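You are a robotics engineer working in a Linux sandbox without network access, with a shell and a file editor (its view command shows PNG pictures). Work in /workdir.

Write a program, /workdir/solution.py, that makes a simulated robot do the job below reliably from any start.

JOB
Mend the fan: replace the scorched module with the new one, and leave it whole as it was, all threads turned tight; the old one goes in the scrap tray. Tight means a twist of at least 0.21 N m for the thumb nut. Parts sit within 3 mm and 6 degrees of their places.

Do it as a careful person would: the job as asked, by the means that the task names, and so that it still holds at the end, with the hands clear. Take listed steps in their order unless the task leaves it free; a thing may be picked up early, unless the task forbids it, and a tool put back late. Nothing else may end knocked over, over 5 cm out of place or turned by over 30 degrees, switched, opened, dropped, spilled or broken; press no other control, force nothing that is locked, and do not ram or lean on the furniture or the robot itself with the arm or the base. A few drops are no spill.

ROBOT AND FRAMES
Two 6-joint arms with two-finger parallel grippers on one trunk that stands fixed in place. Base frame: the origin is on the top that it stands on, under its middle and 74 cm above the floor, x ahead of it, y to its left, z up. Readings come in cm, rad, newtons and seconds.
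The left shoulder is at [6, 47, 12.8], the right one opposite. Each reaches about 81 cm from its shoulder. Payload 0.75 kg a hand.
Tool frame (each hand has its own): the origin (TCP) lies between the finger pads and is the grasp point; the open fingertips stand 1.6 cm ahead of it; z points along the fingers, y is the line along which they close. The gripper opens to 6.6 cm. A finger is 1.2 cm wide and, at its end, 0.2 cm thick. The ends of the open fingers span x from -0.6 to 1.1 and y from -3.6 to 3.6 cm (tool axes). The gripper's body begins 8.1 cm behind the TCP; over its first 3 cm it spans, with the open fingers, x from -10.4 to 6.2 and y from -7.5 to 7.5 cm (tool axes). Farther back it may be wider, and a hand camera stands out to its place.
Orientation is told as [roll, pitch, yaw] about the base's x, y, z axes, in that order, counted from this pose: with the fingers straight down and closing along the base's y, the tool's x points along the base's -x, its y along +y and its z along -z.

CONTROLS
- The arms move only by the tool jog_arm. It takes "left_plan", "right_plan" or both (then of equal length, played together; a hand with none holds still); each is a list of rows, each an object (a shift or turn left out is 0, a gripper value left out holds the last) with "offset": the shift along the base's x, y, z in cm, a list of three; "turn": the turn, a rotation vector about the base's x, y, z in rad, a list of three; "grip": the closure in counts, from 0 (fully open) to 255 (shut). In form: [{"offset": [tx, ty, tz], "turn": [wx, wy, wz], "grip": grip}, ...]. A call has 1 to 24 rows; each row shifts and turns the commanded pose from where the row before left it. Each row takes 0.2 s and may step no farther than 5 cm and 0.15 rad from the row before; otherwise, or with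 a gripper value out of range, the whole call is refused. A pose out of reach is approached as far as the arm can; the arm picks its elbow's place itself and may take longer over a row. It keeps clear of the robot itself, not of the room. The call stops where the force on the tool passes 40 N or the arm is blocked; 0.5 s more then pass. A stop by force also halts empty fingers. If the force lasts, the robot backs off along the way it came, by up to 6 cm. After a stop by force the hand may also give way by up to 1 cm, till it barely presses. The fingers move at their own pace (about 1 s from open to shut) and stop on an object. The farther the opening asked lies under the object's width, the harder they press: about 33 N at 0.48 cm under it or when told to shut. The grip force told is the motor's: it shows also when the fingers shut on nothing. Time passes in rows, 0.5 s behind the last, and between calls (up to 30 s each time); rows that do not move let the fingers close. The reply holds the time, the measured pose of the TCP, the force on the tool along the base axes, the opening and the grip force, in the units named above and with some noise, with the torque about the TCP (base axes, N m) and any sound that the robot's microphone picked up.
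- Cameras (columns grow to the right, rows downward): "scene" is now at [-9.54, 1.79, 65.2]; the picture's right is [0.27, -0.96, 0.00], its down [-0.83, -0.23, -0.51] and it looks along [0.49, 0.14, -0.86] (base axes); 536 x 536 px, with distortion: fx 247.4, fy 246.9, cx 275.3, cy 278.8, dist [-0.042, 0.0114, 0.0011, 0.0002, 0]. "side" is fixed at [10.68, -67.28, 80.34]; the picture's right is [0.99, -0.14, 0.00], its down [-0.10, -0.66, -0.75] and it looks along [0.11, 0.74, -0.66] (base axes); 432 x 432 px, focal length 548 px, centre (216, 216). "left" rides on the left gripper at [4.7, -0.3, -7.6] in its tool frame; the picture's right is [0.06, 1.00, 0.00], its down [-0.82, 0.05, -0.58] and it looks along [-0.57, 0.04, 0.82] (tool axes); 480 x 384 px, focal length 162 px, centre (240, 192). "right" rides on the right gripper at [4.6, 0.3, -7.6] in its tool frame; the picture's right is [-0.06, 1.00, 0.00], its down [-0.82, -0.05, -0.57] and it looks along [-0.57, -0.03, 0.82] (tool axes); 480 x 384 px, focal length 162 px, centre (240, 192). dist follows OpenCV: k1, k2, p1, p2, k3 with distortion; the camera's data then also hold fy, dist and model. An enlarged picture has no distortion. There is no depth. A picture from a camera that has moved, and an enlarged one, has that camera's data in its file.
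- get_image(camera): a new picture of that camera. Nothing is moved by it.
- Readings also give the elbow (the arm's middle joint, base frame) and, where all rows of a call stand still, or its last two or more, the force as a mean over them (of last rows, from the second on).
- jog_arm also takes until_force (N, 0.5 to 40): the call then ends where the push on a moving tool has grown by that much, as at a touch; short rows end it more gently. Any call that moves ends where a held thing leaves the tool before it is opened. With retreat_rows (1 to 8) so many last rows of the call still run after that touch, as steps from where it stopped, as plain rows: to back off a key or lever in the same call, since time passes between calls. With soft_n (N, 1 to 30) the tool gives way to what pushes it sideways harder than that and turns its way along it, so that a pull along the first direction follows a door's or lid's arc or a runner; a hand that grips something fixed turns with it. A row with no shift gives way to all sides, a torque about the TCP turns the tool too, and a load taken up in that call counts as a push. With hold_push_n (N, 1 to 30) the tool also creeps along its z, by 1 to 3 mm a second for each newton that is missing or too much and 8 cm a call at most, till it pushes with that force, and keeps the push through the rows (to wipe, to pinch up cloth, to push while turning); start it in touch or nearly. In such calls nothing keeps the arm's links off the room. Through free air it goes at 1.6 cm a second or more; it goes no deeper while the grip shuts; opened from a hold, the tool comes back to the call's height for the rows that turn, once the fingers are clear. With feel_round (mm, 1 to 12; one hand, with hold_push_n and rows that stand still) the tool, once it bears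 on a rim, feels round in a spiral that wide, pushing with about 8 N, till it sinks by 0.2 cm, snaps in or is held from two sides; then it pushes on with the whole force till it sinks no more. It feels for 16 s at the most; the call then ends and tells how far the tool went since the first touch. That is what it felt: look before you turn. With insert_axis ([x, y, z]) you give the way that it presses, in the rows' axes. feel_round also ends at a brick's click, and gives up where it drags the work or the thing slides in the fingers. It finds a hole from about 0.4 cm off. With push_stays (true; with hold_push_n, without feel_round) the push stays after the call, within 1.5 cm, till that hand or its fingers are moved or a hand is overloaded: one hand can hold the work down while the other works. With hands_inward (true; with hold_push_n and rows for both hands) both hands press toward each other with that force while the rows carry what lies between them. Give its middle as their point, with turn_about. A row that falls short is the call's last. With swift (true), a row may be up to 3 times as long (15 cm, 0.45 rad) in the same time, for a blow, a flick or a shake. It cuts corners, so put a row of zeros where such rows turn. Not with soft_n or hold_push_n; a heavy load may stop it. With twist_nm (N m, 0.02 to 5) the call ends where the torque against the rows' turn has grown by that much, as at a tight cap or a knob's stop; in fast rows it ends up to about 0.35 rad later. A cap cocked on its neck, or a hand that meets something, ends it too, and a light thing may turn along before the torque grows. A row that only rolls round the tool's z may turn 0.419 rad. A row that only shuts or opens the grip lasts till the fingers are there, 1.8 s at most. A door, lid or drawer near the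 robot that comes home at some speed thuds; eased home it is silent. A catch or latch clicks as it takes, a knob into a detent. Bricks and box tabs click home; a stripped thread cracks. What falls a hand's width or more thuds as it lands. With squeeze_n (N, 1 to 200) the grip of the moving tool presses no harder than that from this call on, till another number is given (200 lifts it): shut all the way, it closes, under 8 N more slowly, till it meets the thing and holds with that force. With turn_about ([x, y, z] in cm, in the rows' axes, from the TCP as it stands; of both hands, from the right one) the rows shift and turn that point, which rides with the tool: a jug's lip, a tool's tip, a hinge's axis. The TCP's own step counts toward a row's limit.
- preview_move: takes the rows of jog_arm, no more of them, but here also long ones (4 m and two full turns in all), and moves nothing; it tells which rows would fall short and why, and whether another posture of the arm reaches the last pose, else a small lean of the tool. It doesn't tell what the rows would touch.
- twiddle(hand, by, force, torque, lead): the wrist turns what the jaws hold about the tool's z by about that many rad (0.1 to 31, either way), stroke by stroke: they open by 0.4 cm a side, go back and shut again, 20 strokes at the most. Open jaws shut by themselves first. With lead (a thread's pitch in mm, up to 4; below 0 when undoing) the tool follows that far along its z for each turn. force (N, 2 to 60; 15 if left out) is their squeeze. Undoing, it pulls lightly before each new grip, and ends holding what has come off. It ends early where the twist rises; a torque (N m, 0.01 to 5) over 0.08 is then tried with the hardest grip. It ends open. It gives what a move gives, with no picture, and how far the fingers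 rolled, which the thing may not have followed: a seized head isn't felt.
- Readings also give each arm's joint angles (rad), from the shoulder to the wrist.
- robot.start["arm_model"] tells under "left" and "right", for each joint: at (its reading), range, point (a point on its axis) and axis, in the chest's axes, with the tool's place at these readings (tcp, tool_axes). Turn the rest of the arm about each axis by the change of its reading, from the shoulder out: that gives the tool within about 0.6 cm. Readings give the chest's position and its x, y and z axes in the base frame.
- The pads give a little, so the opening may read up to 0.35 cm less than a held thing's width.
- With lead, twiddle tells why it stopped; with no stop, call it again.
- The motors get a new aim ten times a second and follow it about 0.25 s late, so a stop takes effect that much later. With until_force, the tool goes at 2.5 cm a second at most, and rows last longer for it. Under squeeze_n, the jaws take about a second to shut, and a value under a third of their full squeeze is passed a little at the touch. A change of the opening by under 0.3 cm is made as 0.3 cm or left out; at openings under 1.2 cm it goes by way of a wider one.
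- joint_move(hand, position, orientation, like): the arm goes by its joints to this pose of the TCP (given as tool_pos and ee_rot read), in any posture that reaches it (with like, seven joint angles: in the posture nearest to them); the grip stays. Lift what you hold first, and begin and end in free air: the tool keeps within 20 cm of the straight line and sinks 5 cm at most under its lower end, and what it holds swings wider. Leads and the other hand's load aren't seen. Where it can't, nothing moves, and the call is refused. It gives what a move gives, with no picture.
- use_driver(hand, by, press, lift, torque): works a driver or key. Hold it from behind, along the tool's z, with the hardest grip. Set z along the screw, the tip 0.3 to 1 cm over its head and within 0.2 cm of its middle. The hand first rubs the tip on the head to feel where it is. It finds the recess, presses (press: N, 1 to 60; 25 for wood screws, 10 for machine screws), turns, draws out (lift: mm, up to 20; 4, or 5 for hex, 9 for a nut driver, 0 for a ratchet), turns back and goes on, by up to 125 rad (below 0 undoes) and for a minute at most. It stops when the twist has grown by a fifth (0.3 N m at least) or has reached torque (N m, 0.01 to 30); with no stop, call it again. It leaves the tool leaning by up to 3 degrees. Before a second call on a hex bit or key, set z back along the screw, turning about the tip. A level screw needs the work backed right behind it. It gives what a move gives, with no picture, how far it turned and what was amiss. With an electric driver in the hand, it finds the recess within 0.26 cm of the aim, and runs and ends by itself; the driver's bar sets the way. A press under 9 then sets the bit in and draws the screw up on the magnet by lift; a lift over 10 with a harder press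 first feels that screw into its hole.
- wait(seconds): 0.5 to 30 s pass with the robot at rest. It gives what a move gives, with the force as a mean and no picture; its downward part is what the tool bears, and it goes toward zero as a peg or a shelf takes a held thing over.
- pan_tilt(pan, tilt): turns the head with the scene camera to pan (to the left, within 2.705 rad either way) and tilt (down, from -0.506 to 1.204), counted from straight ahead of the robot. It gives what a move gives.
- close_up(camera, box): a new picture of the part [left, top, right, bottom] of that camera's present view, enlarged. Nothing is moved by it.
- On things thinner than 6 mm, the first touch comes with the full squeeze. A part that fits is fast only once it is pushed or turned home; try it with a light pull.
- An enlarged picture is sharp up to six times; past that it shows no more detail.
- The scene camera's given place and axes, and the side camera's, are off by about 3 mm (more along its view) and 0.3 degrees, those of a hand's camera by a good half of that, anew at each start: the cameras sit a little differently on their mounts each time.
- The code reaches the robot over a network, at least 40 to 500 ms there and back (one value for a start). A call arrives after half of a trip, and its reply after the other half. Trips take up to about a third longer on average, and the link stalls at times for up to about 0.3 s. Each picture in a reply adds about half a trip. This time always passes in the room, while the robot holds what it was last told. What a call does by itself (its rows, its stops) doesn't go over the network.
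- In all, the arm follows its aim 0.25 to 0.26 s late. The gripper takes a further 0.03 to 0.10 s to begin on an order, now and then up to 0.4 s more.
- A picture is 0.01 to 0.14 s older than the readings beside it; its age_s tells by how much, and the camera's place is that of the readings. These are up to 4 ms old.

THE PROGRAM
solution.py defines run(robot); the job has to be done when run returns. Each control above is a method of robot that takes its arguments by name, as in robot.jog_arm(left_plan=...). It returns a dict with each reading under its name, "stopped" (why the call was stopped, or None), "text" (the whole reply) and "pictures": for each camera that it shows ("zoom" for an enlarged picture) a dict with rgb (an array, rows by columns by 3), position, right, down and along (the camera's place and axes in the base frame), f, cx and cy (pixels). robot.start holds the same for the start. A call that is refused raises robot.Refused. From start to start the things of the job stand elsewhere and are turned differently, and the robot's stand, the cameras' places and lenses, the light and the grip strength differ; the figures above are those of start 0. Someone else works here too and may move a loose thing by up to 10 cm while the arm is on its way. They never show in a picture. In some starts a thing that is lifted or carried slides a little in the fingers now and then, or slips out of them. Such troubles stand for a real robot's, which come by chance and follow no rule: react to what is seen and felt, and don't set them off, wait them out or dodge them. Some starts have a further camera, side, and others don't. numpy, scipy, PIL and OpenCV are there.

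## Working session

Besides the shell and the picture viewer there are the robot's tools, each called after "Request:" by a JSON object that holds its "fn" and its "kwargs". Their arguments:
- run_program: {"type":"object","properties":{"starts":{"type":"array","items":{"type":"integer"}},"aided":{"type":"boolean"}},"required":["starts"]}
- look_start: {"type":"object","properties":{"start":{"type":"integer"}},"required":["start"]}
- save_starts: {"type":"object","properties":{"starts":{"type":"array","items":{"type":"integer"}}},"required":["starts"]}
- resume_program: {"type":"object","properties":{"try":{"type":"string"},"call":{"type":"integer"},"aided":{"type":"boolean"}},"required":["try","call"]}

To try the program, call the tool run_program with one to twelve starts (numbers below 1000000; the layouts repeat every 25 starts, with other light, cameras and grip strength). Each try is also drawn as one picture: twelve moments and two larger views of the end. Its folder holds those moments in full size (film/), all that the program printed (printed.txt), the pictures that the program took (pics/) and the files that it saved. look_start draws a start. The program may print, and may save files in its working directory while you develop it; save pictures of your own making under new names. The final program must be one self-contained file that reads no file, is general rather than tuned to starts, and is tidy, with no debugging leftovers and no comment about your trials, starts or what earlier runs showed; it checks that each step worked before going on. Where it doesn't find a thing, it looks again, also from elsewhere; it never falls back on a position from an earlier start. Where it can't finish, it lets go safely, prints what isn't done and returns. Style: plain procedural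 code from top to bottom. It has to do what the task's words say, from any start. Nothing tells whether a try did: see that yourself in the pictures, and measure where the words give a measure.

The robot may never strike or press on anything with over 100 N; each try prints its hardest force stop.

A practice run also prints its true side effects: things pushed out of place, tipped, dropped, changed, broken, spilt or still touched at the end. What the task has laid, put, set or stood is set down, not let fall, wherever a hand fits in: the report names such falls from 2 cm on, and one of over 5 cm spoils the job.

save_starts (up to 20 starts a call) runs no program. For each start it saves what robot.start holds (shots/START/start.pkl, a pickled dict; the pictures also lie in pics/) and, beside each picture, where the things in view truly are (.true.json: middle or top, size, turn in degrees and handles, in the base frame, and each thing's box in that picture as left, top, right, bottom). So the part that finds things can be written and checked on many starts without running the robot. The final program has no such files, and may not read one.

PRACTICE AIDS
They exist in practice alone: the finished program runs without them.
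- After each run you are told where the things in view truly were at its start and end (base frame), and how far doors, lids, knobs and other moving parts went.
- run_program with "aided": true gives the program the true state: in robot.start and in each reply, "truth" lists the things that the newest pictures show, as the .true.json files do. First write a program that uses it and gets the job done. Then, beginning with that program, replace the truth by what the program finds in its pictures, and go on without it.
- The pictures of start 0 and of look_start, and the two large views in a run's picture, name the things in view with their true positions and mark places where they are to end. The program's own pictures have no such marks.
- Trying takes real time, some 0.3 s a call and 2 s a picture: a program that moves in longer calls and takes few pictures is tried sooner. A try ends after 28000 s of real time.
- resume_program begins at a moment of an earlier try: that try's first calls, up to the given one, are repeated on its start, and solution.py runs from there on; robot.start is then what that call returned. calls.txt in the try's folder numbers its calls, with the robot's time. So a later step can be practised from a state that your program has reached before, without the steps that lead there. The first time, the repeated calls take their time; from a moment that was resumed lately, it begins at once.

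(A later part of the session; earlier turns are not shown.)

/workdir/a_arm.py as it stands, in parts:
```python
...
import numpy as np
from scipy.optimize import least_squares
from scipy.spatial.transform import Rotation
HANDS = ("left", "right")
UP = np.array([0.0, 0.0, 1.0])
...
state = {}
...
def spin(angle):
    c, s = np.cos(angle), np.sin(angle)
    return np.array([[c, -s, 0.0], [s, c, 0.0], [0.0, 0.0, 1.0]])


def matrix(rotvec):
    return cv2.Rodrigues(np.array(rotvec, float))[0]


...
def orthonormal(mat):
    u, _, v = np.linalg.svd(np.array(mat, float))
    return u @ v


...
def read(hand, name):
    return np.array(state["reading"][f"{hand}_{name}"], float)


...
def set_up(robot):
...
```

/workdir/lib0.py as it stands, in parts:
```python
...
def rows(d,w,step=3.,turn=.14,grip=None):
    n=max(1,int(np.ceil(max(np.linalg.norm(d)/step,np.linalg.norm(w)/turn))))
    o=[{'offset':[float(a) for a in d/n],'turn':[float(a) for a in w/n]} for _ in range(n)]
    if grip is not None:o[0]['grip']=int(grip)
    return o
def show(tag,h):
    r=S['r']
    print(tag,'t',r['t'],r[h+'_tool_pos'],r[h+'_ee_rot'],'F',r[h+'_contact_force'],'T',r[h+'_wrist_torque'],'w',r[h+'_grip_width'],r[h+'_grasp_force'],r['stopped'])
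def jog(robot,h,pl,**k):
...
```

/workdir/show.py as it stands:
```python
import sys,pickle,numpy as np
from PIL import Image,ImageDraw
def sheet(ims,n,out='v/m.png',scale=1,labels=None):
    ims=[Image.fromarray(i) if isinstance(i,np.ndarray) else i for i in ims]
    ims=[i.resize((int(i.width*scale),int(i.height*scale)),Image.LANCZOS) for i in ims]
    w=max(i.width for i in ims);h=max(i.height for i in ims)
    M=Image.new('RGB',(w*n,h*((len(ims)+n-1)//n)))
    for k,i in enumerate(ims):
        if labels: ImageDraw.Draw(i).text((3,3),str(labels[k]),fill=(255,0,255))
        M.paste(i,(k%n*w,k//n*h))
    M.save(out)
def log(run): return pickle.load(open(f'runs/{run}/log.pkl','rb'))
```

View /workdir/v/m.png

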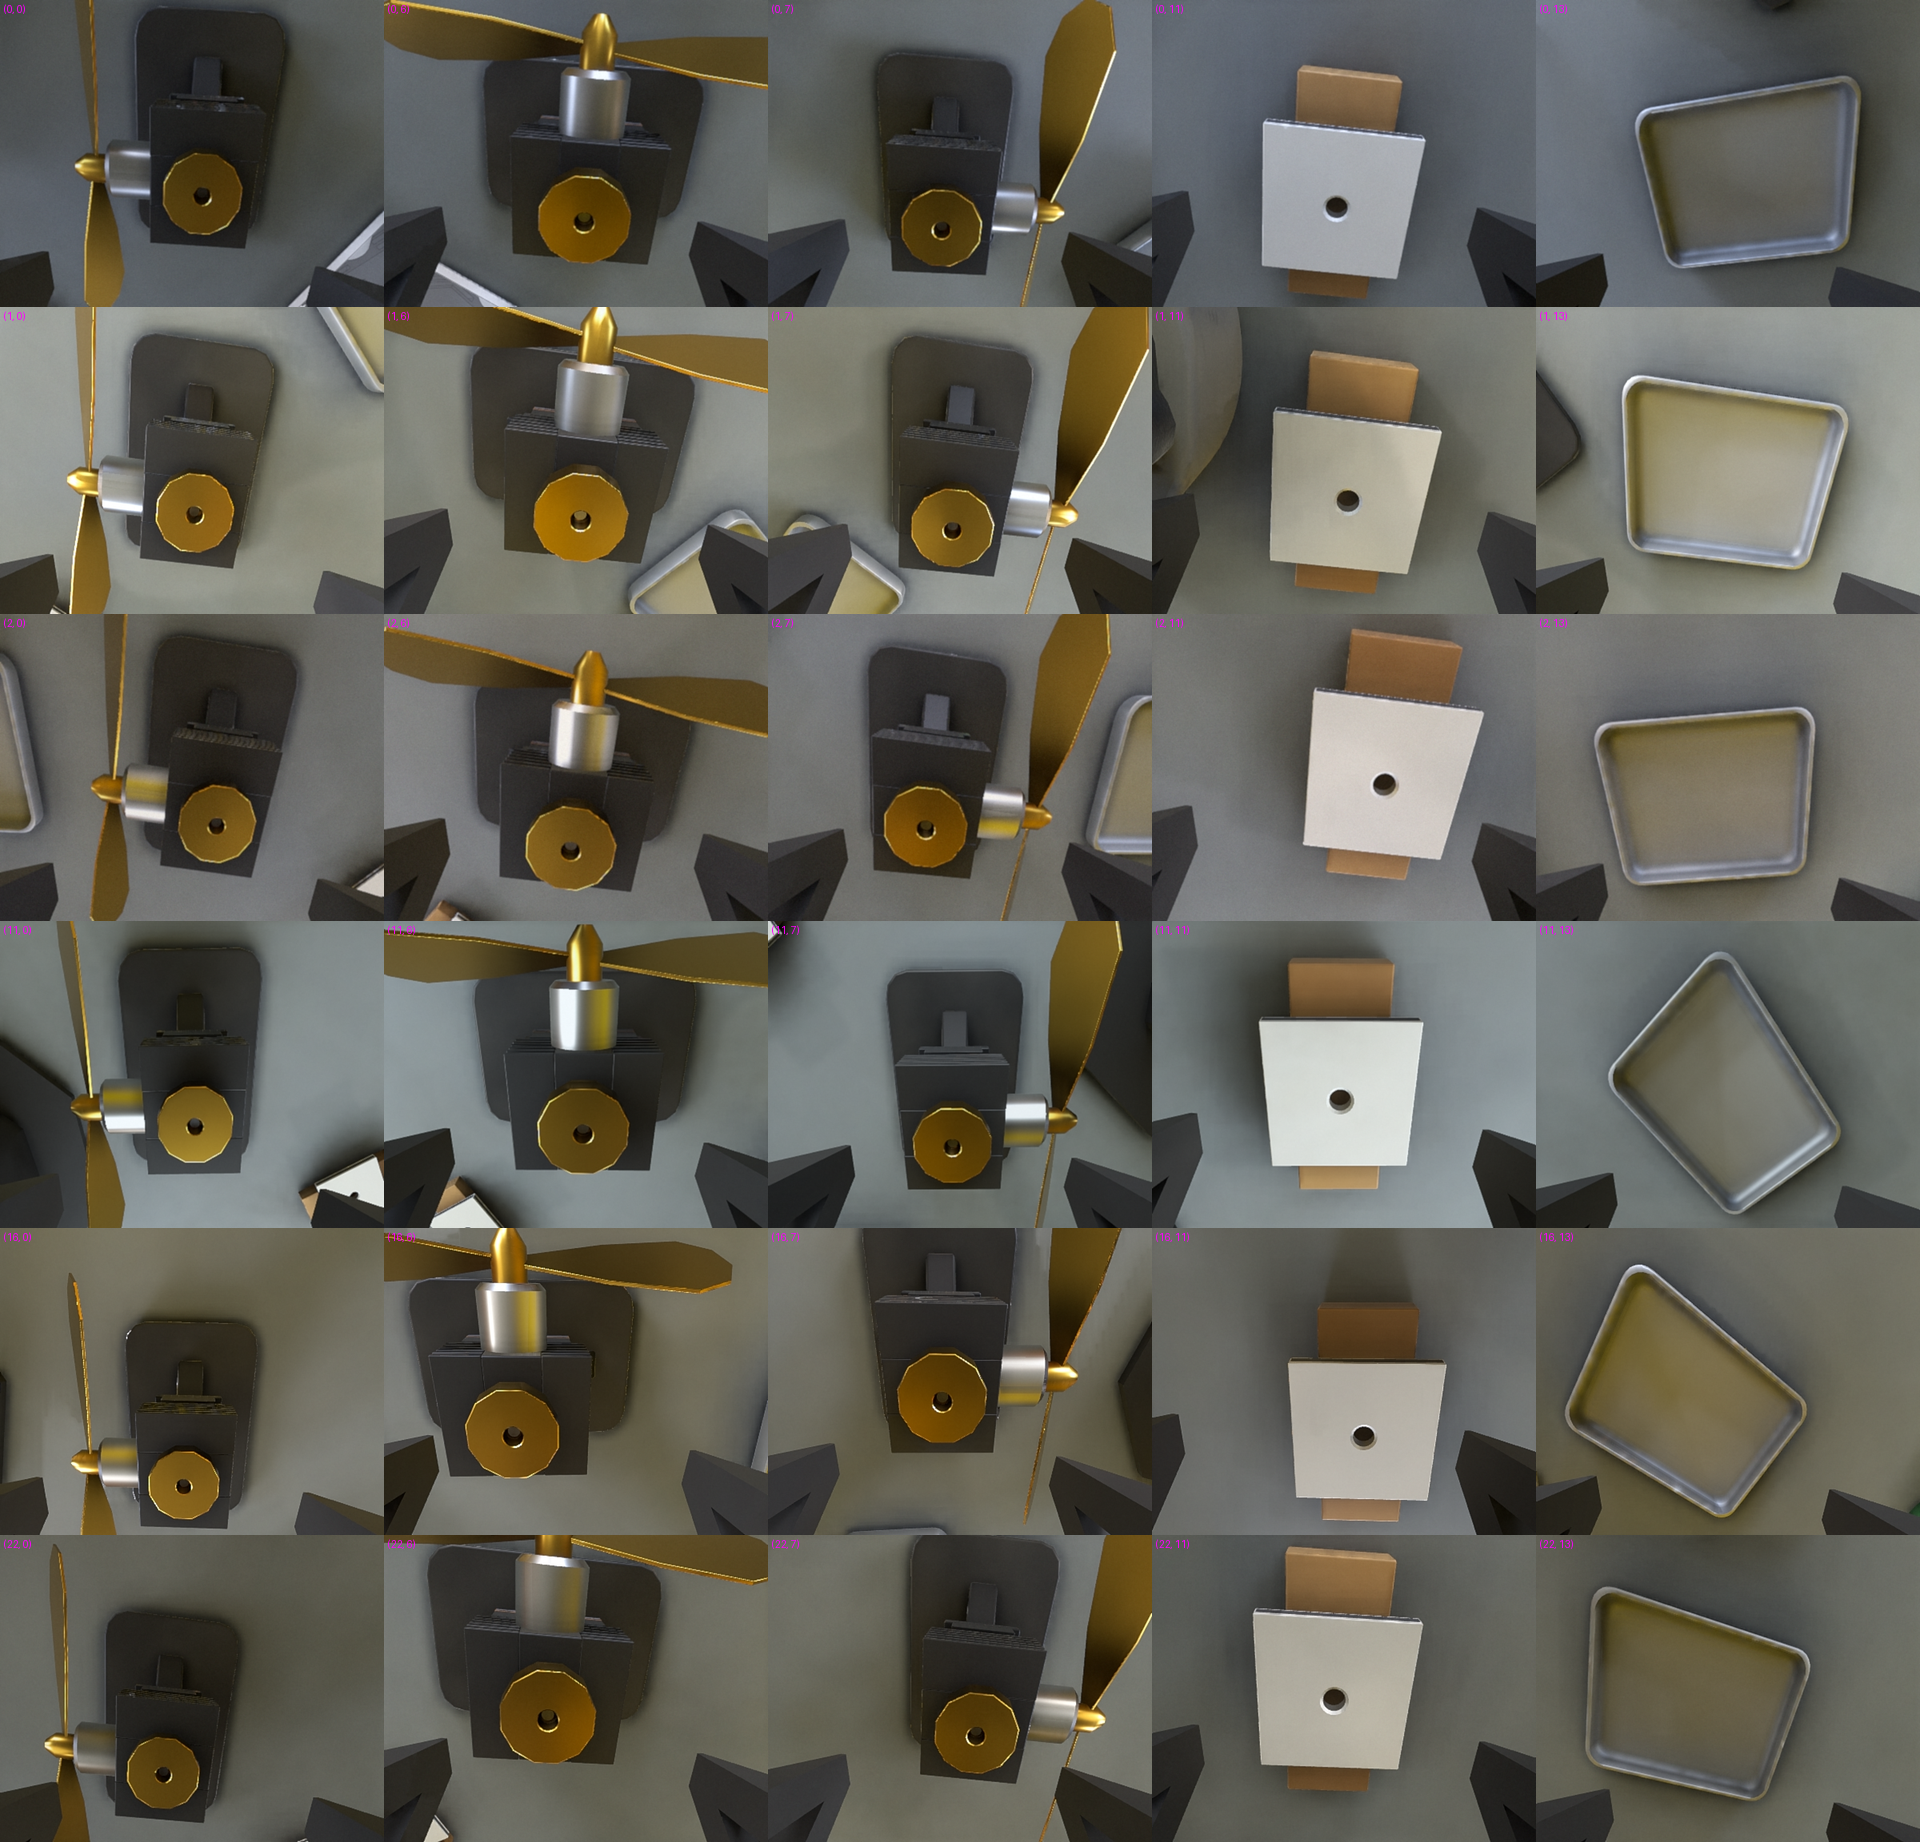

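```bash
cd /workdir; python3 - <<'E'
from show import *
ims=[];lab=[]
for s,i,x,y in ((0,0,250,0),(1,0,250,20),(2,0,270,10),(11,0,240,15),(16,0,230,100),(22,0,200,85),(22,6,250,20),(16,6,220,50),(1,6,20,0)):
    L=[l for l in log(f'015_start{s}')['log'] if l['cam']=='left']
    a=L[i]['pic']['rgb'][y:y+110,x:x+130].astype(float); a=np.clip(a/np.percentile(a,90)*190,0,255).astype(np.uint8)
    ims.append(a); lab.append((s,i))
sheet(ims,3,scale=4,labels=lab)
E
```

```text
(no output)
```

View /workdir/v/m.png

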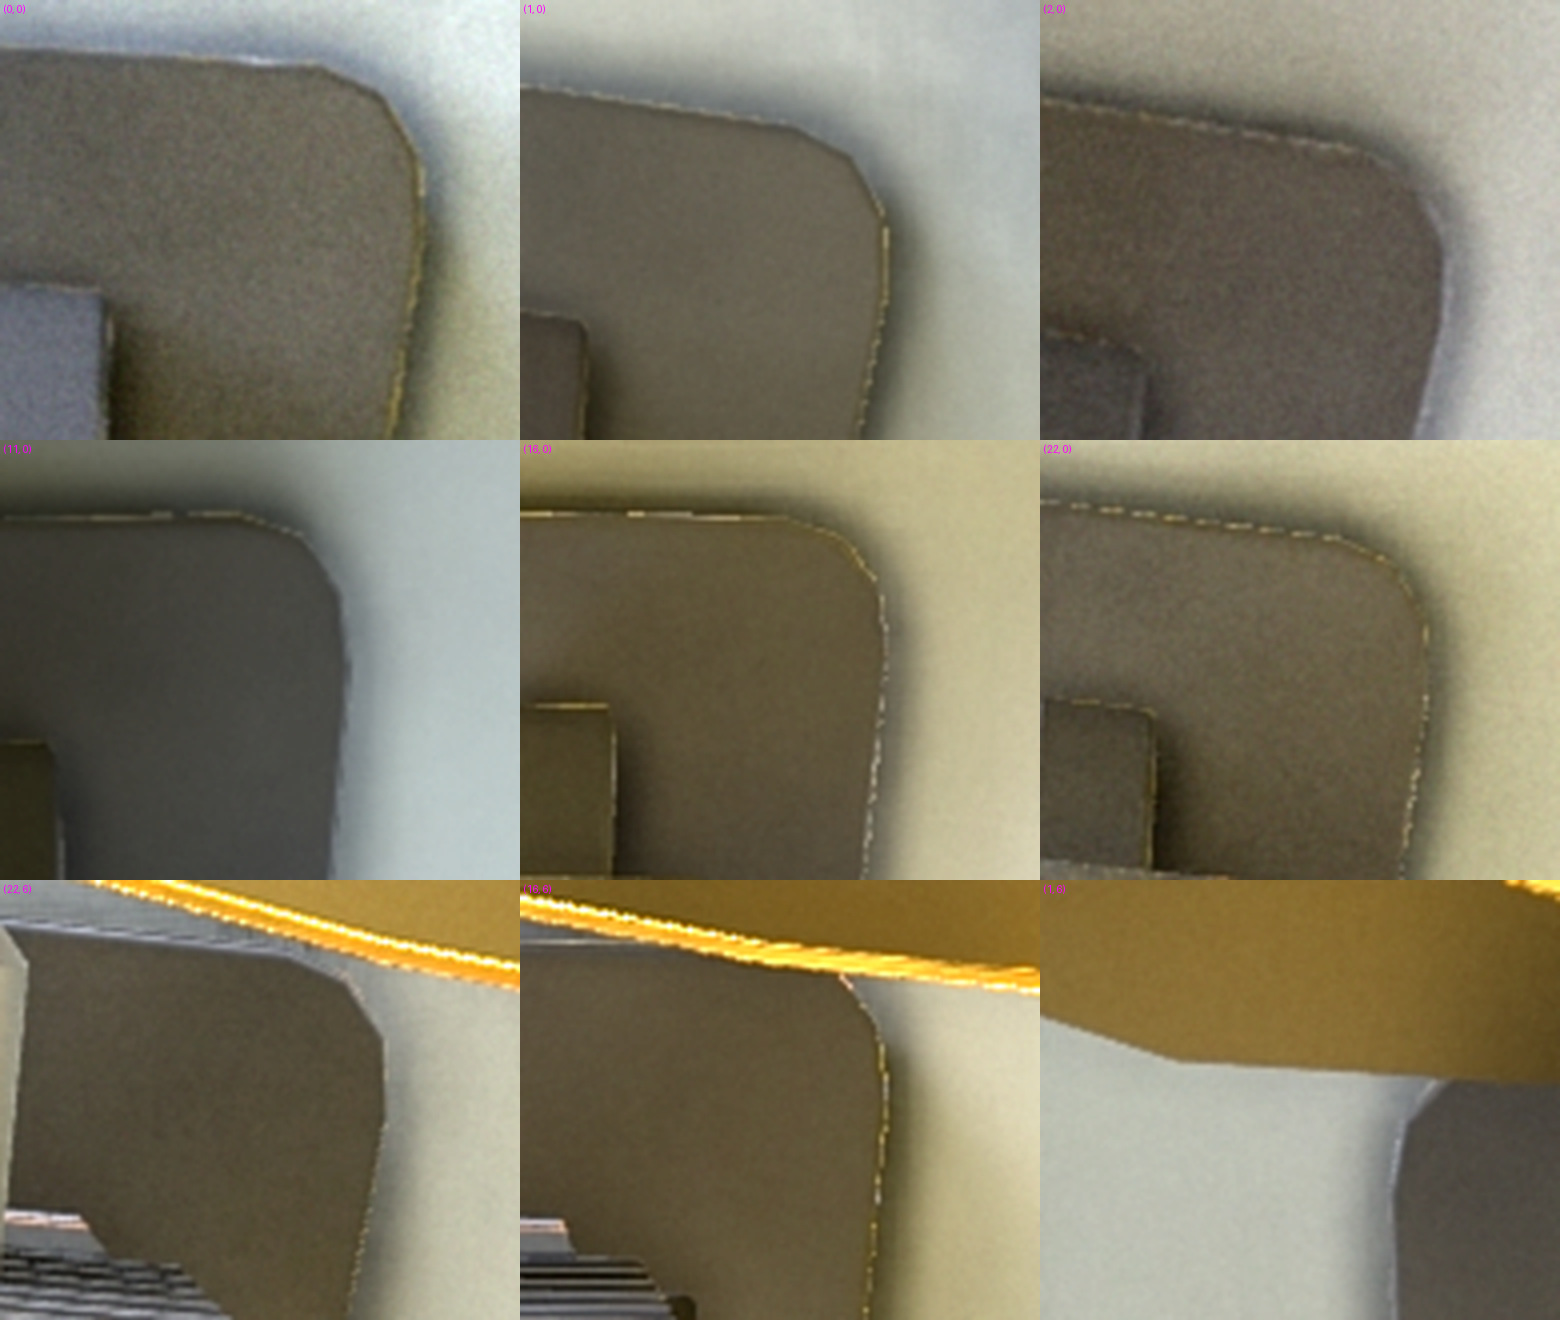

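```bash
cd /workdir; python3 - <<'E'
from show import *
d=log('015_start0'); L=d['log']
for i in (0,1,5,6): print({k:(v if k!='rgb' else v.shape) for k,v in L[i]['pic'].items()})
print({k:v for k,v in d['start']['pictures']['left'].items() if k!='rgb'})
print(L[5]['r']['left_tool_pos'],L[5]['r']['left_ee_rot'])
ims=[];lab=[]
for s in (0,1,2,11,16,22):
    L=[l for l in log(f'015_start{s}')['log'] if l['cam']=='scene']
    for i in (1,2,3,4): ims.append(L[i]['pic']['rgb']); lab.append((s,i))
sheet(ims[:16],4,scale=.8,labels=lab)
E
```

```text
{'position': array([-10.77,   2.84,  64.5 ]), 'right': array([ 0.4768, -0.879 ,  0.    ]), 'down': array([-0.8027, -0.4355, -0.4074]), 'along': array([ 0.3581,  0.1943, -0.9132]), 'f': 247.4, 'cx': 275.3, 'cy': 278.8, 'fy': 246.9, 'dist': array([-0.042 ,  0.0114,  0.0011,  0.0002,  0.    ]), 'model': 'radial', 'age_s': 0.049, 'rgb': (536, 536, 3)}
{'position': array([-10.77,   2.84,  64.5 ]), 'right': array([ 0.4769, -0.879 ,  0.    ]), 'down': array([-0.8027, -0.4355, -0.4074]), 'along': array([ 0.3581,  0.1943, -0.9133]), 'f': 479.1, 'cx': 259.1, 'cy': 289.4, 'age_s': 0.043, 'rgb': (536, 536, 3)}
{'position': array([31.43, 21.96, 28.75]), 'right': array([ 0.9817, -0.1904, -0.0042]), 'down': array([-0.1544, -0.8082,  0.5684]), 'along': array([-0.1115, -0.5573, -0.8228]), 'f': 487.3, 'cx': 229.0, 'cy': 433.0, 'age_s': 0.052, 'rgb': (384, 480, 3)}
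{'position': array([35.46, 22.13, 24.76]), 'right': array([ 0.9834, -0.1815,  0.0017]), 'down': array([-0.1497, -0.8056,  0.5732]), 'along': array([-0.1027, -0.5639, -0.8194]), 'f': 414.7, 'cx': 349.0, 'cy': 354.1, 'age_s': 0.023, 'rgb': (384, 480, 3)}
{'position': array([26.28, 38.43, 40.86]), 'right': array([-0.0564,  0.9984,  0.0026]), 'down': array([0.8224, 0.045 , 0.5672]), 'along': array([ 0.5661,  0.0341, -0.8237]), 'f': 162.2, 'cx': 240.0, 'cy': 192.0, 'age_s': 0.025}
[30.56, 17.51, 21.0] [-0.007, 0.007, -1.82]
```

View /workdir/v/m.png

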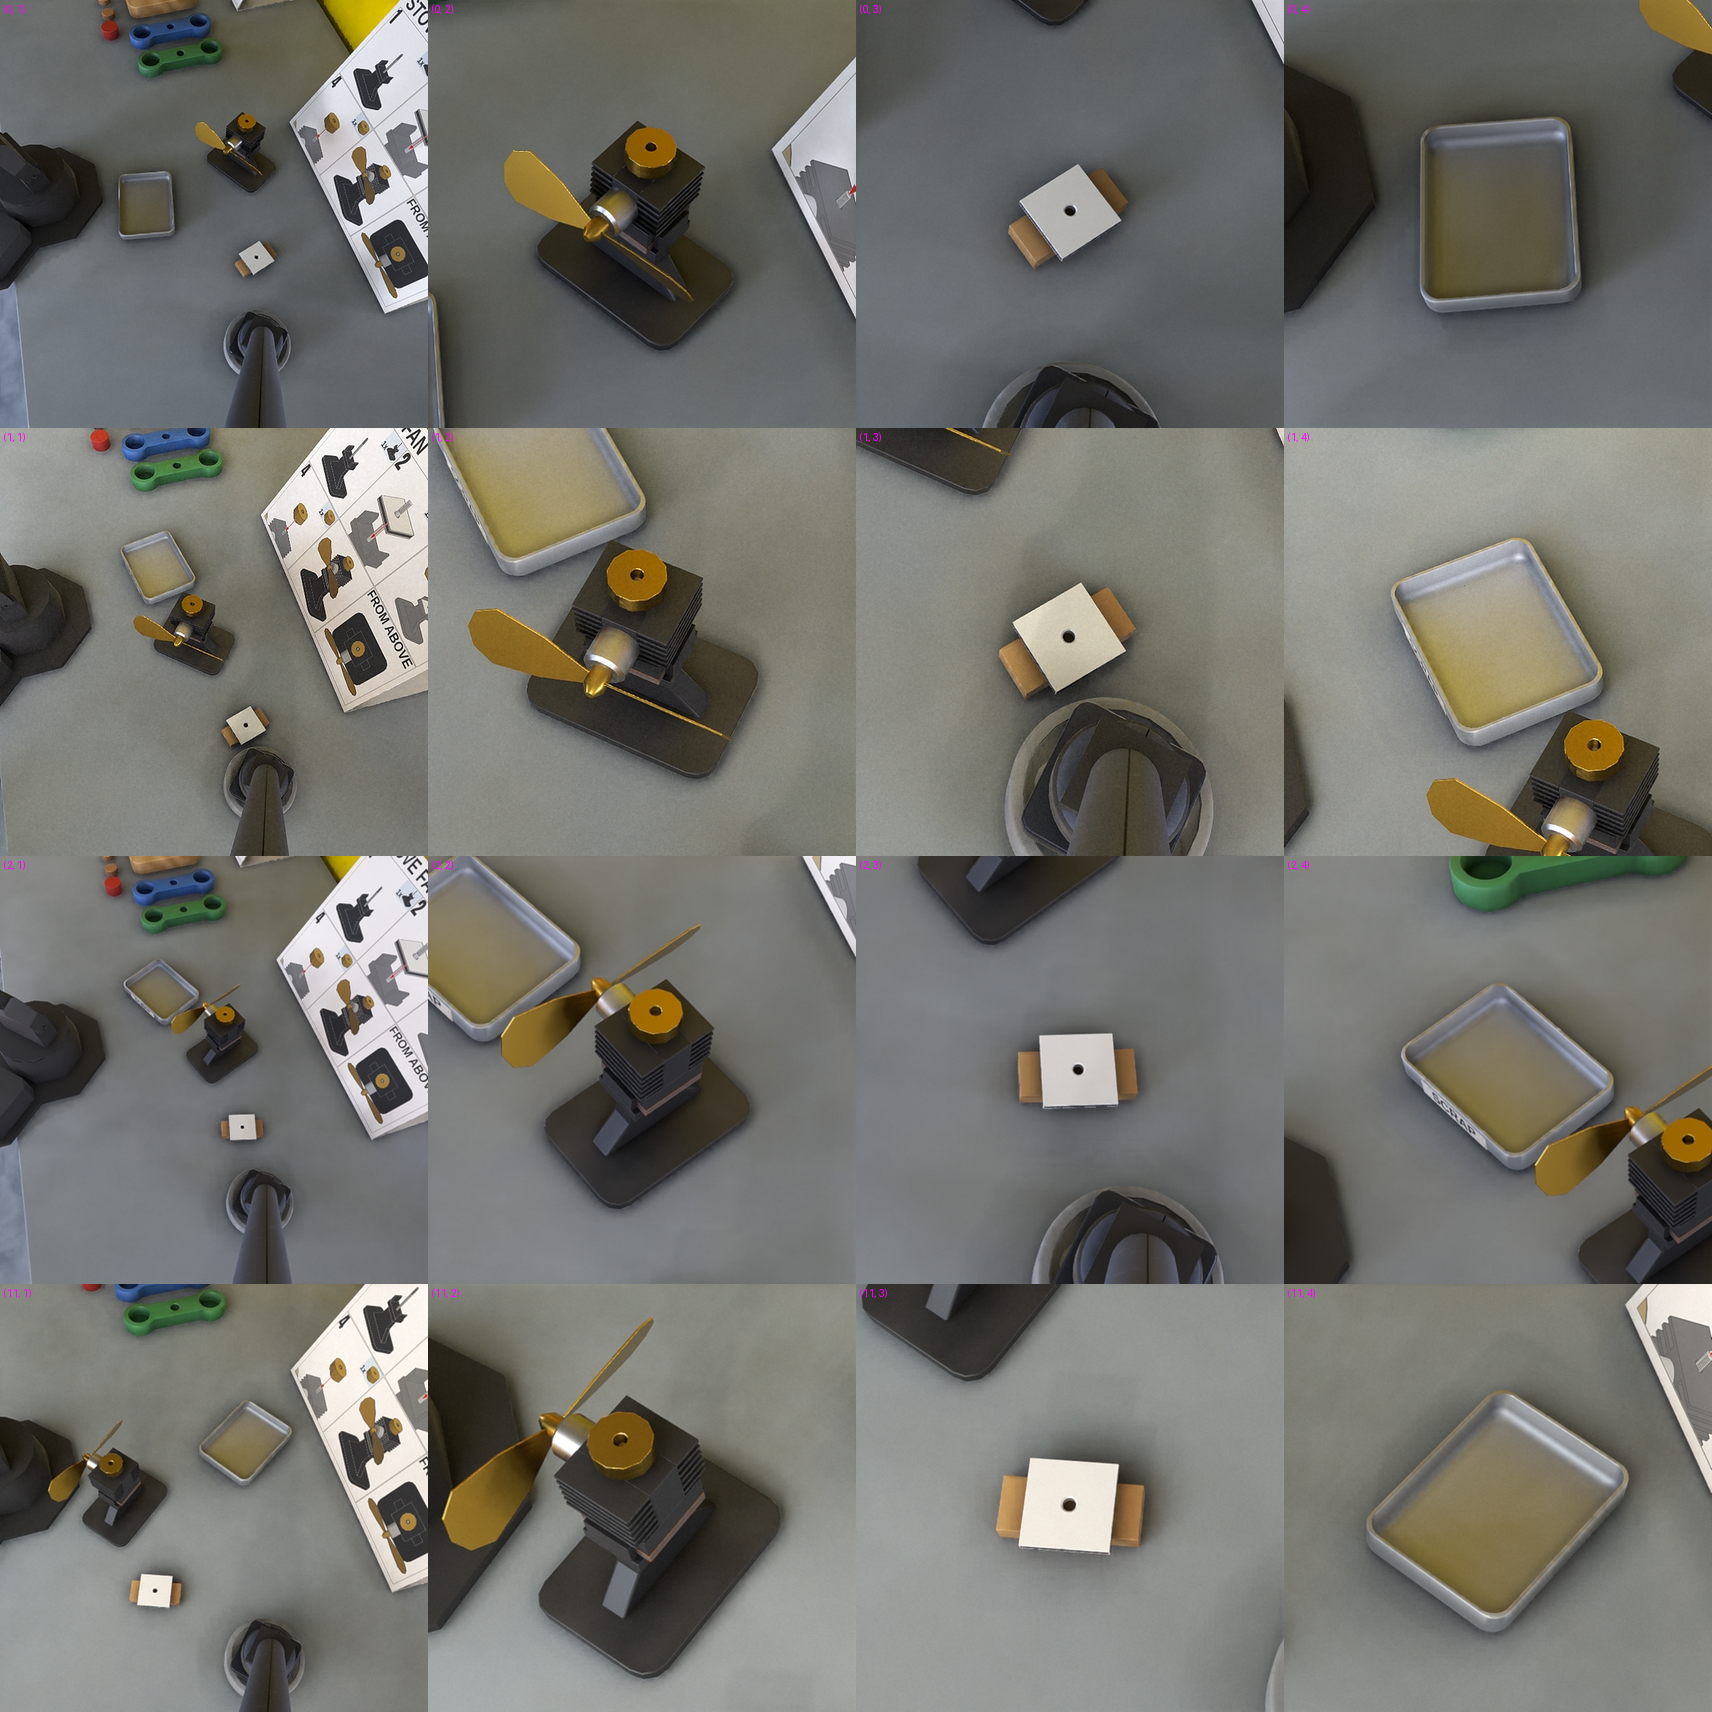

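```bash
cd /workdir; cat > b_see.py <<'E'


# ---------------------------------------------------------------- shapes of the things

DARK, BRIGHT, WARM = ("grey", -1), ("grey", 1), ("warm", 1)
STUD_TOP, MODULE_SEAT, HEAD_SEAT, NUT_SEAT = 12.2, 6.2, 6.8, 11.25


def rectangle(half_x, half_y, corner=0.0):
    arcs = []
    for quarter, (sx, sy) in enumerate(((1, 1), (-1, 1), (-1, -1), (1, -1))):
        angles = (quarter + np.linspace(0, 1, 4 if corner else 1)) * np.pi / 2
        arcs.append(np.c_[sx * (half_x - corner) + corner * np.cos(angles), sy * (half_y - corner) + corner * np.sin(angles)])
    return np.vstack(arcs)


def circle(radius, count=36):
    angles = np.arange(count) * 2 * np.pi / count
    return radius * np.c_[np.cos(angles), np.sin(angles)]


def outline(corners, height, shade, near=None, step=0.3, probe=(0.35, 0.35), exact=True):
    """Points along the rim of an upright prism. Sides that face the camera show at the height `near`."""
    points, normals = [], []
    for a, b in zip(corners, np.roll(corners, -1, axis=0)):
        length = np.linalg.norm(b - a)
        count = max(1, int(length / step))
        points += [a + (b - a) * (k + 0.5) / count for k in range(count)]
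        normals += [[(b - a)[1] / length, -(b - a)[0] / length, 0.0]] * count
    return {"points": np.c_[np.array(points), np.full(len(points), height)], "normals": np.array(normals),
            "drop": 0.0 if near is None else height - near, "shade": shade, "probe": probe, "exact": exact}


def block(half_x, half_y, low, high, y=0.0):
    return np.array([[-half_x, y - half_y, low], [half_x, y + half_y, high]])


def stack(*layers):
    """One shape out of (shape, height) pairs."""
    return {"outlines": [dict(o, points=o["points"] + z * UP) for shape, z in layers for o in shape["outlines"]],
            "blocks": [b + z * UP for shape, z in layers for b in shape["blocks"]]}


FOOT = {"outlines": [outline(rectangle(6.15, 4.15, 1.3), 0.6, DARK, probe=(0.3, 0.7))],
        "blocks": [block(3.2, 0.9, 0.7, 5.2), block(3.0, 1.9, 5.0, 6.1), block(0.4, 0.4, 6.2, STUD_TOP)]}
OLD_MODULE = {"outlines": [outline(rectangle(2.2, 2.2), 0.6, WARM, step=0.2)], "blocks": [block(2.15, 2.15, 0.0, 0.5)]}
NEW_MODULE = {"outlines": [outline(rectangle(2.2, 2.2), 0.6, BRIGHT, step=0.2)], "blocks": OLD_MODULE["blocks"]}
HEAD = {"outlines": [outline(rectangle(2.7, 2.2), 4.45, DARK, near=np.nan, step=0.2),
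                     outline(circle(0.5, 12) + [0.0, -5.4], 2.5, WARM, probe=(0.4, 0.6), exact=False)],
        "blocks": [block(2.65, 2.15, 0.0, 4.4), block(1.3, 1.1, 1.1, 3.7, y=-3.3)],
        }
BLADES = {"outlines": [], "blocks": [block(7.7, 0.9, 1.0, 3.8, y=-5.0)]}
NUT = {"outlines": [outline(circle(1.53), 1.5, WARM)], "blocks": [block(1.2, 1.2, 0.0, 1.4)]}
TRAY = {"outlines": [outline(rectangle(6.5, 5.0, 1.0), 2.2, BRIGHT, near=0.1, step=0.5, probe=(0.2, 0.45))], "blocks": []}
WHOLE_FAN = stack((FOOT, 0.0), (HEAD, HEAD_SEAT), (BLADES, HEAD_SEAT), (NUT, NUT_SEAT))


# ---------------------------------------------------------------- pictures

def as_view(picture, hand=None):
    rgb = picture["rgb"].astype(np.float32)
    view = {"rgb": rgb, "f": picture["f"], "centre": np.array([picture["cx"], picture["cy"]]), "hand": hand,
            "eye": np.array(picture["position"], float),
            "axes": orthonormal([picture["right"], picture["down"], picture["along"]]),
            "grey": np.log(rgb.mean(axis=2) + 8), "warm": 0.5 * np.log((rgb[..., 0] + 12) / (rgb[..., 2] + 12))}
    if hand:
        view["tool"] = view["axes"].T @ state[hand]["view"]
        view["tcp"] = view["eye"] - view["tool"] @ state[hand]["eye"]
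        view["opening"] = float(read(hand, "grip_width"))
    return view


def corrected(view, error):
    """A hand's view with its errors put right: the turn of the tool, then the shift and turn of the camera on it."""
    if not view["hand"]:
        return view
    arm, tool = state[view["hand"]], matrix(error[:3]) @ view["tool"]
    return dict(view, tool=tool, eye=view["tcp"] + tool @ (arm["eye"] + error[3:6]), axes=arm["view"] @ (tool @ matrix(error[6:9])).T)


def project(view, points):
    rays = (points - view["eye"]) @ view["axes"].T
    return view["centre"] + view["f"] * rays[..., :2] / np.maximum(rays[..., 2:], 0.1)


def sample(image, pixels, outside=np.nan):
    at = (pixels - 0.5).astype(np.float32)
    return cv2.remap(image, at[..., 0], at[..., 1], cv2.INTER_LINEAR, borderMode=cv2.BORDER_CONSTANT, borderValue=(outside,) * 3)


def placed(points, place):
    return points @ spin(place[3]).T + place[:3]


def crosses(eye, points, blocks, beyond=0.995):
    """Which rays from the eye pass through a block before they have gone `beyond` times the way to their point."""
    way = points - eye + 1e-9
    hit = np.zeros(len(points), bool)
    for low, high in blocks:
        a, b = (low - eye) / way, (high - eye) / way
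        enter, leave = np.minimum(a, b).max(axis=1), np.maximum(a, b).min(axis=1)
        hit |= (leave > np.maximum(enter, 0)) & (enter < beyond)
    return hit


def in_sight(view, shape, place):
    """The outlines of a shape at a place, cut down to the points that the view can show."""
    eye = spin(-place[3]) @ (view["eye"] - place[:3])
    seen = []
    for line in shape["outlines"]:
        points, normals = line["points"].copy(), line["normals"]
        points[((eye - points) * normals).sum(axis=1) > 0.3, 2] -= line["drop"]
        keep = np.isfinite(points[:, 2])
        points, normals = points[keep], normals[keep]
        beside = points + 0.2 * normals
        keep = ~crosses(eye, beside, shape["blocks"], 50 if line["shade"] is DARK else 0.99) | (not line["exact"])
        if view["hand"]:
            gap = view["opening"] / 2 - 0.25
            fingers = [np.array([[-w, min(s * gap, s * 9), low], [w, max(s * gap, s * 9), high]])
                       for s in (-1, 1) for w, low, high in ((0.9, 0.0, 1.9), (1.7, -2.5, 0.0), (2.6, -7.0, -2.5))]
            tool, tcp = view["tool"], view["tcp"]
            keep &= ~crosses((view["eye"] - tcp) @ tool, (placed(beside, place) - tcp) @ tool, fingers, 1.1)
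            if view.get("held"):
                blocks, offset, axes = view["held"]
                frame, origin = tool @ axes, tcp + tool @ offset
                grown = [b + [[-0.2], [0.2]] for b in blocks]
                keep &= ~crosses((view["eye"] - origin) @ frame, (placed(points, place) - origin) @ frame, grown)
        pixels = project(view, placed(points, place))
        keep &= ((pixels > 5) & (pixels < np.array(view["rgb"].shape[1::-1]) - 5)).all(axis=1)
        seen.append(dict(line, points=points[keep], normals=normals[keep]))
    return seen


def flatten(view, image, middle, height, cells, pitch):
    """A picture redrawn on a level plane, as a square of 2 cells + 1 on a side with x along its rows."""
    steps = np.arange(-cells, cells + 1) * pitch
    x, y = np.meshgrid(middle[0] + steps, middle[1] + steps)
    size = view["f"] * pitch / np.linalg.norm(np.r_[middle[:2], height] - view["eye"])
    return sample(cv2.GaussianBlur(image, (0, 0), max(0.6 * size, 0.5)), project(view, np.dstack([x, y, np.full(x.shape, height)])))


def contrast_maps(view, lines, place, yaws, cells, pitch):
    """For every outline, yaw and shift on the table: how well the picture shows the contrast expected across it."""
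    margin = int(max(np.hypot(*line["points"][:, :2].T).max(initial=0) for line in lines) / pitch + 1 / pitch) + 2
    side, planes = 2 * cells + 1, {}
    maps = np.zeros((len(lines), len(yaws), side, side), np.float32)
    for n, line in enumerate(lines):
        channel, sign = line["shade"]
        every = max(1, len(line["points"]) // 40)
        points, normals = line["points"][::every], line["normals"][::every]
        for z in set(points[:, 2]) - {key[1] for key in planes if key[0] == channel}:
            planes[channel, z] = flatten(view, view[channel], place, place[2] + z, cells + margin, pitch) * np.float32(4)
        for k, yaw in enumerate(yaws):
            inner, outer = (np.round((points + d * normals) @ spin(yaw).T / pitch).astype(int) + margin
                            for d in (-line["probe"][0], line["probe"][1]))
            for point, a, b in zip(points, *((inner, outer) if sign > 0 else (outer, inner))):
                plane = planes[channel, point[2]]
                step = plane[a[1]:a[1] + side, a[0]:a[0] + side] - plane[b[1]:b[1] + side, b[0]:b[0] + side]
                maps[n, k] += np.fmax(np.minimum(step, 1), -0.3) / len(points)
    return maps


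def match(view, shape, place, reach, turn, slack=0.0):
    """The best place within a reach and a turn, each outline's own place within a slack of it, and their scores."""
    lines = [line for line in in_sight(view, shape, place) if len(line["points"]) > 5]
    if not lines:
        return place, [], [], np.zeros(1)
    pitch = 0.125 if reach < 3 else 0.2
    cells, spare = int((reach + slack) / pitch), int(slack / pitch)
    yaws = place[3] + np.linspace(-turn, turn, 2 * int(turn / 0.05) + 1) if turn > 0.05 else place[3:]
    maps = contrast_maps(view, lines, place, yaws, cells, pitch)
    kernel = np.ones((2 * spare + 1,) * 2, np.uint8)
    loose = np.array([[cv2.dilate(cv2.blur(m, (3, 3)), kernel) for m in per_line] for per_line in maps])
    sharp = np.array([[cv2.blur(m, (3, 3)) for m in per_line] for per_line in maps])
    total = loose.sum(axis=0) + 0.1 * sharp.sum(axis=0)
    k, row, column = np.unravel_index(total.argmax(), total.shape)
    top, left = max(row - spare, 0), max(column - spare, 0)
    places, scores = [], []
    for window in sharp[:, k, top:row + spare + 1, left:column + spare + 1]:
        r, c = np.unravel_index(window.argmax(), window.shape)
        places.append(np.array([place[0] + (left + c - cells) * pitch, place[1] + (top + r - cells) * pitch, place[2], yaws[k]]))
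        scores.append(window.max())
    return np.mean(places, axis=0), lines, places, np.array(scores)


def edges_near(view, line, place, reach):
    """Where the picture shows the sharpest edge of the right sense across each point of an outline."""
    world = placed(line["points"], place)
    pixels = project(view, world)
    outward = project(view, placed(line["points"] + 0.01 * line["normals"], place)) - pixels
    along = project(view, placed(line["points"] + 0.01 * np.cross(UP, line["normals"]), place)) - pixels
    scale = view["f"] / ((world - view["eye"]) @ view["axes"][2])
    along /= np.linalg.norm(along, axis=1)[:, None]
    across = along[:, ::-1] * [1, -1]
    across *= np.sign((across * outward).sum(axis=1))[:, None]
    span = np.maximum(reach * scale, 2.0)
    steps = np.arange(-int(span.max()) - 6, int(span.max()) + 6.1, 0.5)
    channel, sign = line["shade"]
    image = (view["rgb"] @ np.float32([1, 0, -1] if channel == "warm" else [1 / 3] * 3)) * -sign
    profile = np.mean([sample(image, pixels[:, None] + t * along[:, None] + steps[:, None] * across[:, None])
                       for t in (-4, -3, -2, -1, 0, 1, 2, 3, 4)], axis=0)
    rise = np.nan_to_num(np.gradient(profile, axis=1)) * 2
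    rise = gaussian_filter1d(rise, 1.5, axis=1) - 0.9 * gaussian_filter1d(rise, 6.0, axis=1)
    peaks = (rise > np.roll(rise, 1, axis=1)) & (rise >= np.roll(rise, -1, axis=1)) & (np.abs(steps) <= span[:, None])
    best = np.argmax(rise * peaks * np.exp(-0.5 * (steps / span[:, None]) ** 2), axis=1).clip(1, len(steps) - 2)
    before, at, after = (rise[np.arange(len(best)), best + d] for d in (-1, 0, 1))
    offset = steps[best] + 0.25 * (before - after) / np.minimum(before - 2 * at + after, -1e-6)
    good = peaks[np.arange(len(best)), best] & (at > 0.4)
    return line["points"][good], (pixels + offset[:, None] * across)[good], (across / scale[:, None])[good]


def solve(views, marks, values, prior, doubt, loose):
    """The place (4 values) and the camera errors (9 values) that bring the marks of all views onto their edges."""
    free = doubt > 0

    def misses(x):
        v = values.copy()
        v[free] = x
        return [((project(corrected(view, v[4:]), placed(points, v[:4])) - pixels) * across).sum(axis=1)
                for view, (points, pixels, across) in zip(views, marks)]

    weights = 1.0
    for _ in range(3):
        x = least_squares(lambda x: np.r_[weights * np.concatenate(misses(x)) / 0.05, (x - prior[free]) / doubt[free]],
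                          values[free], method="lm", max_nfev=100).x
        values = values.copy()
        values[free] = x
        weights = 1 / np.sqrt(1 + (np.concatenate(misses(x)) / loose) ** 2)
    return values, np.concatenate(misses(values[free]))


def refine(views, shape, values, prior, doubt, reaches=(0.4, 0.25, 0.15, 0.08)):
    """Fit a shape's outlines to the edges in the views. Returns the values and the share of points that fit."""
    for reach in reaches:
        marks, expected = [], 0
        for view in views:
            view = corrected(view, values[4:])
            lines = [line for line in in_sight(view, shape, values[:4]) if line["exact"] and len(line["points"])]
            if not lines:
                return values, 0.0
            expected += sum(len(line["points"]) for line in lines)
            marks.append([np.vstack(part) for part in zip(*(edges_near(view, line, values[:4], reach) for line in lines))])
        values, misses = solve(views, marks, values, prior, doubt, reach / 4)
    state['marks'] = marks; state['misses'] = misses
    return values, (np.abs(misses) < 0.04).sum() / expected


def fit(view, shape, prior, doubt, reach=1.5, turn=0.15, slack=0.15):
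    """Find a shape near its expected place in one view. Returns the values, the outlines' scores and the share that fits."""
    seen = corrected(view, prior[4:])
    place, lines, places, scores = match(seen, shape, prior[:4], reach, turn, slack)
    if not lines:
        return prior, scores, 0.0
    points = np.vstack([line["points"] for line in lines])
    pixels = np.vstack([project(seen, placed(line["points"], at)) for line, at in zip(lines, places)])
    size = np.linalg.norm(placed(points, place) - seen["eye"], axis=1)[:, None] / view["f"] / 3
    marks = np.vstack([points] * 2), np.vstack([pixels] * 2), np.vstack([size * [1, 0], size * [0, 1]])
    values, _ = solve([view], [marks], np.r_[place, prior[4:]], prior, doubt, 0.1)
    values, share = refine([view], shape, values, prior, doubt)
    return values, scores, share
E
sed -i 's/^from scipy.optimize import least_squares/from scipy.ndimage import gaussian_filter1d\nfrom scipy.optimize import least_squares/' a_arm.py
cat > off.py <<'E'
import pickle,time,types,os
from show import *
src=''.join(open(f).read() for f in ('a_arm.py','b_see.py','c_job.py') if os.path.exists(f))
exec(src)
np.set_printoptions(precision=2,suppress=True,linewidth=200)
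def start(run):
    d=log(run); set_up(types.SimpleNamespace(start=d['start'])); return d['log'],{t['name']:t for t in d['start'].get('truth',[])}
def V(l):
    state['reading']=l['r']; return as_view(l['pic'],l['cam'] if l['cam'] in HANDS else None)
def TP(t,z=0): return np.r_[t['centre'][:2],z,np.radians(t['yaw'])]
def draw(view,shape,values,marks=None,k=1.5):
    a=view['rgb']; im=cv2.resize(np.clip(a/np.percentile(a,85)*170,0,255).astype(np.uint8),None,fx=k,fy=k,interpolation=cv2.INTER_CUBIC)
    v=corrected(view,values[4:])
    if marks is not None:
        for p in marks[1]: cv2.circle(im,tuple(int(a) for a in np.round(p*k-.5)),2,(255,0,0),-1)
    for line in in_sight(v,shape,values[:4]):
        for p in project(v,placed(line['points'],values[:4])): cv2.circle(im,tuple(int(a) for a in np.round(p*k-.5)),1,(0,255,0),-1)
    return im
E
cat > t1.py <<'E'
from off import *
ims=[];lab=[];out={}
for s in (0,1,2,3,5,11,12,15,16,19,22,23):
    L,T=start(f'015_start{s}'); o=TP(T['stove fan foot']); rows=[]
    for i,l in enumerate([l for l in L if l['tag']=='fan']):
        v=V(l); t=time.time()
        x,sc,sh=fit(v,WHOLE_FAN,np.r_[o,np.zeros(9)],np.r_[5,5,1,.3,.1,.1,0,np.zeros(6)],3,.2,1.)
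        rows.append(np.r_[x[:3]-o[:3],np.degrees(x[3]-o[3]),np.degrees(x[4:6]),sc.min(),sh,np.median(np.abs(state['misses']))*10,time.time()-t])
        if s in(0,16,22) and i in(0,3,6,7): ims.append(draw(v,WHOLE_FAN,x,state['marks'][0],1)); lab.append((s,i))
    print(s); print(np.array(rows)) if s in(0,16,22) else print(np.mean(rows,0),'\n',np.std(rows,0))
sheet(ims,4,labels=lab)
E
python3 t1.py
```

```text
0
[[ 0.38  0.22  0.03  0.15 -1.87  2.63  0.89  0.74  0.13  0.07]
 [ 0.3   0.25  0.05 -0.04 -0.89  1.88  0.92  0.5   0.24  0.06]
 [ 0.28  0.08  0.12 -0.49 -2.98  2.58  0.91  0.88  0.08  0.06]
 [ 0.42 -0.01 -0.18 -0.73 -1.13  3.89  0.73  0.6   0.22  0.06]
 [ 0.44  0.23  0.44 -2.8  -0.02  2.22  0.67  0.39  0.32  0.07]
 [ 0.38  0.22  0.09 -0.12 -1.16  2.47  0.91  0.55  0.24  0.07]
 [ 0.43  0.1   0.26 -0.44 -2.4   2.75  0.83  0.86  0.29  0.07]
 [ 0.49  0.24  0.11 -0.65 -2.33  2.55  0.93  0.83  0.1   0.07]
 [ 0.5   0.26  0.09  0.1  -2.42  2.54  0.84  0.76  0.1   0.06]]
1
[ 0.18  0.1   0.23 -2.99 -0.58  0.86  0.84  0.77  0.14  0.06] 
 [0.08 0.29 0.17 0.22 0.81 1.12 0.07 0.11 0.07 0.  ]
2
[-0.47 -0.82  0.13 -3.38  2.73  0.66  0.84  0.78  0.17  0.06] 
 [0.15 0.11 0.22 0.23 0.17 0.27 0.11 0.13 0.05 0.  ]
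3
[ 0.01  0.4   0.54 -1.46 -0.52 -1.94  0.81  0.81  0.13  0.06] 
 [0.25 0.43 0.1  0.1  0.84 1.03 0.08 0.1  0.08 0.  ]
5
[ 0.26  0.21 -0.06  1.56 -0.83  0.3   0.82  0.82  0.15  0.06] 
 [0.11 0.18 0.08 0.17 0.36 0.26 0.08 0.09 0.05 0.01]
11
[ 0.43 -0.24  0.    4.16  0.09  0.22  0.88  0.77  0.19  0.06] 
 [0.91 0.1  0.1  0.22 0.15 3.25 0.08 0.12 0.03 0.01]
12
[-0.1  -0.    0.1  -0.95 -0.08  0.06  0.85  0.71  0.18  0.06] 
 [0.11 0.16 0.1  0.83 0.45 0.41 0.06 0.14 0.1  0.  ]
15
[ 0.23 -0.02  0.05  2.25 -0.06 -0.84  0.9   0.79  0.17  0.06] 
 [1.03 0.13 0.05 0.17 0.19 3.7  0.06 0.14 0.05 0.  ]
16
[[ -1.51  -0.28   0.01   2.26   2.47  -3.03   0.79   0.91   0.13   0.06]
 [  1.23   0.3   -0.76   2.19   5.47 -10.5    0.82   0.49   0.22   0.06]
 [ -1.19  -0.32   0.73  -4.4    0.14  -2.13   0.69   0.46   0.21   0.05]
 [  0.27   0.78   0.51   3.28   3.88  -7.29   0.62   0.35   0.22   0.07]
 [ -1.48  -0.16   0.34   5.71   2.98  -2.97   0.73   0.48   0.39   0.06]
 [ -1.47  -0.26   0.     2.96   2.41  -2.89   0.95   0.94   0.16   0.07]
 [ -1.53  -0.61   0.1    2.36   2.71  -3.23   0.8    0.78   0.2    0.06]
 [ -1.86  -1.05  -0.1    3.98   0.3    4.83   0.72   0.41   0.26   0.07]
 [ -1.46  -0.79   0.03   2.15   2.36  -1.48   0.58   0.72   0.27   0.07]]
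19
[-0.17 -0.24  0.35 -1.65  0.28  0.54  0.88  0.8   0.16  0.06] 
 [0.25 0.27 0.11 0.32 0.77 0.41 0.08 0.13 0.08 0.  ]
22
[[-1.05 -0.04 -0.22 -2.34  1.38 -3.85  0.9   0.88  0.09  0.06]
 [-0.98 -0.05 -0.17 -1.86  1.61 -3.61  0.89  0.88  0.08  0.05]
 [-1.19 -0.17 -0.18 -1.7   1.43 -3.53  0.94  0.91  0.07  0.05]
 [-1.05  0.04  0.04 -1.51  1.35 -3.84  0.76  0.74  0.2   0.06]
 [-0.74  0.02  0.09 -0.8   1.64 -4.07  0.64  0.64  0.26  0.06]
 [-1.02 -0.04 -0.2  -1.7   1.34 -3.77  0.97  0.88  0.1   0.06]
 [-0.72 -0.04  0.02 -1.98  1.54 -3.85  0.79  0.73  0.29  0.06]
 [-0.7   0.16 -0.17 -1.97 -0.17 -2.46  0.76  0.58  0.13  0.06]
 [-0.36 -1.49  0.13 -2.12 -4.54 -3.58  0.74  0.5   0.16  0.06]]
23
[-1.33 -0.79  0.03  2.01  2.69 -1.11  0.75  0.6   0.23  0.06] 
 [0.98 0.85 0.25 2.74 3.94 4.59 0.1  0.23 0.09 0.  ]
```

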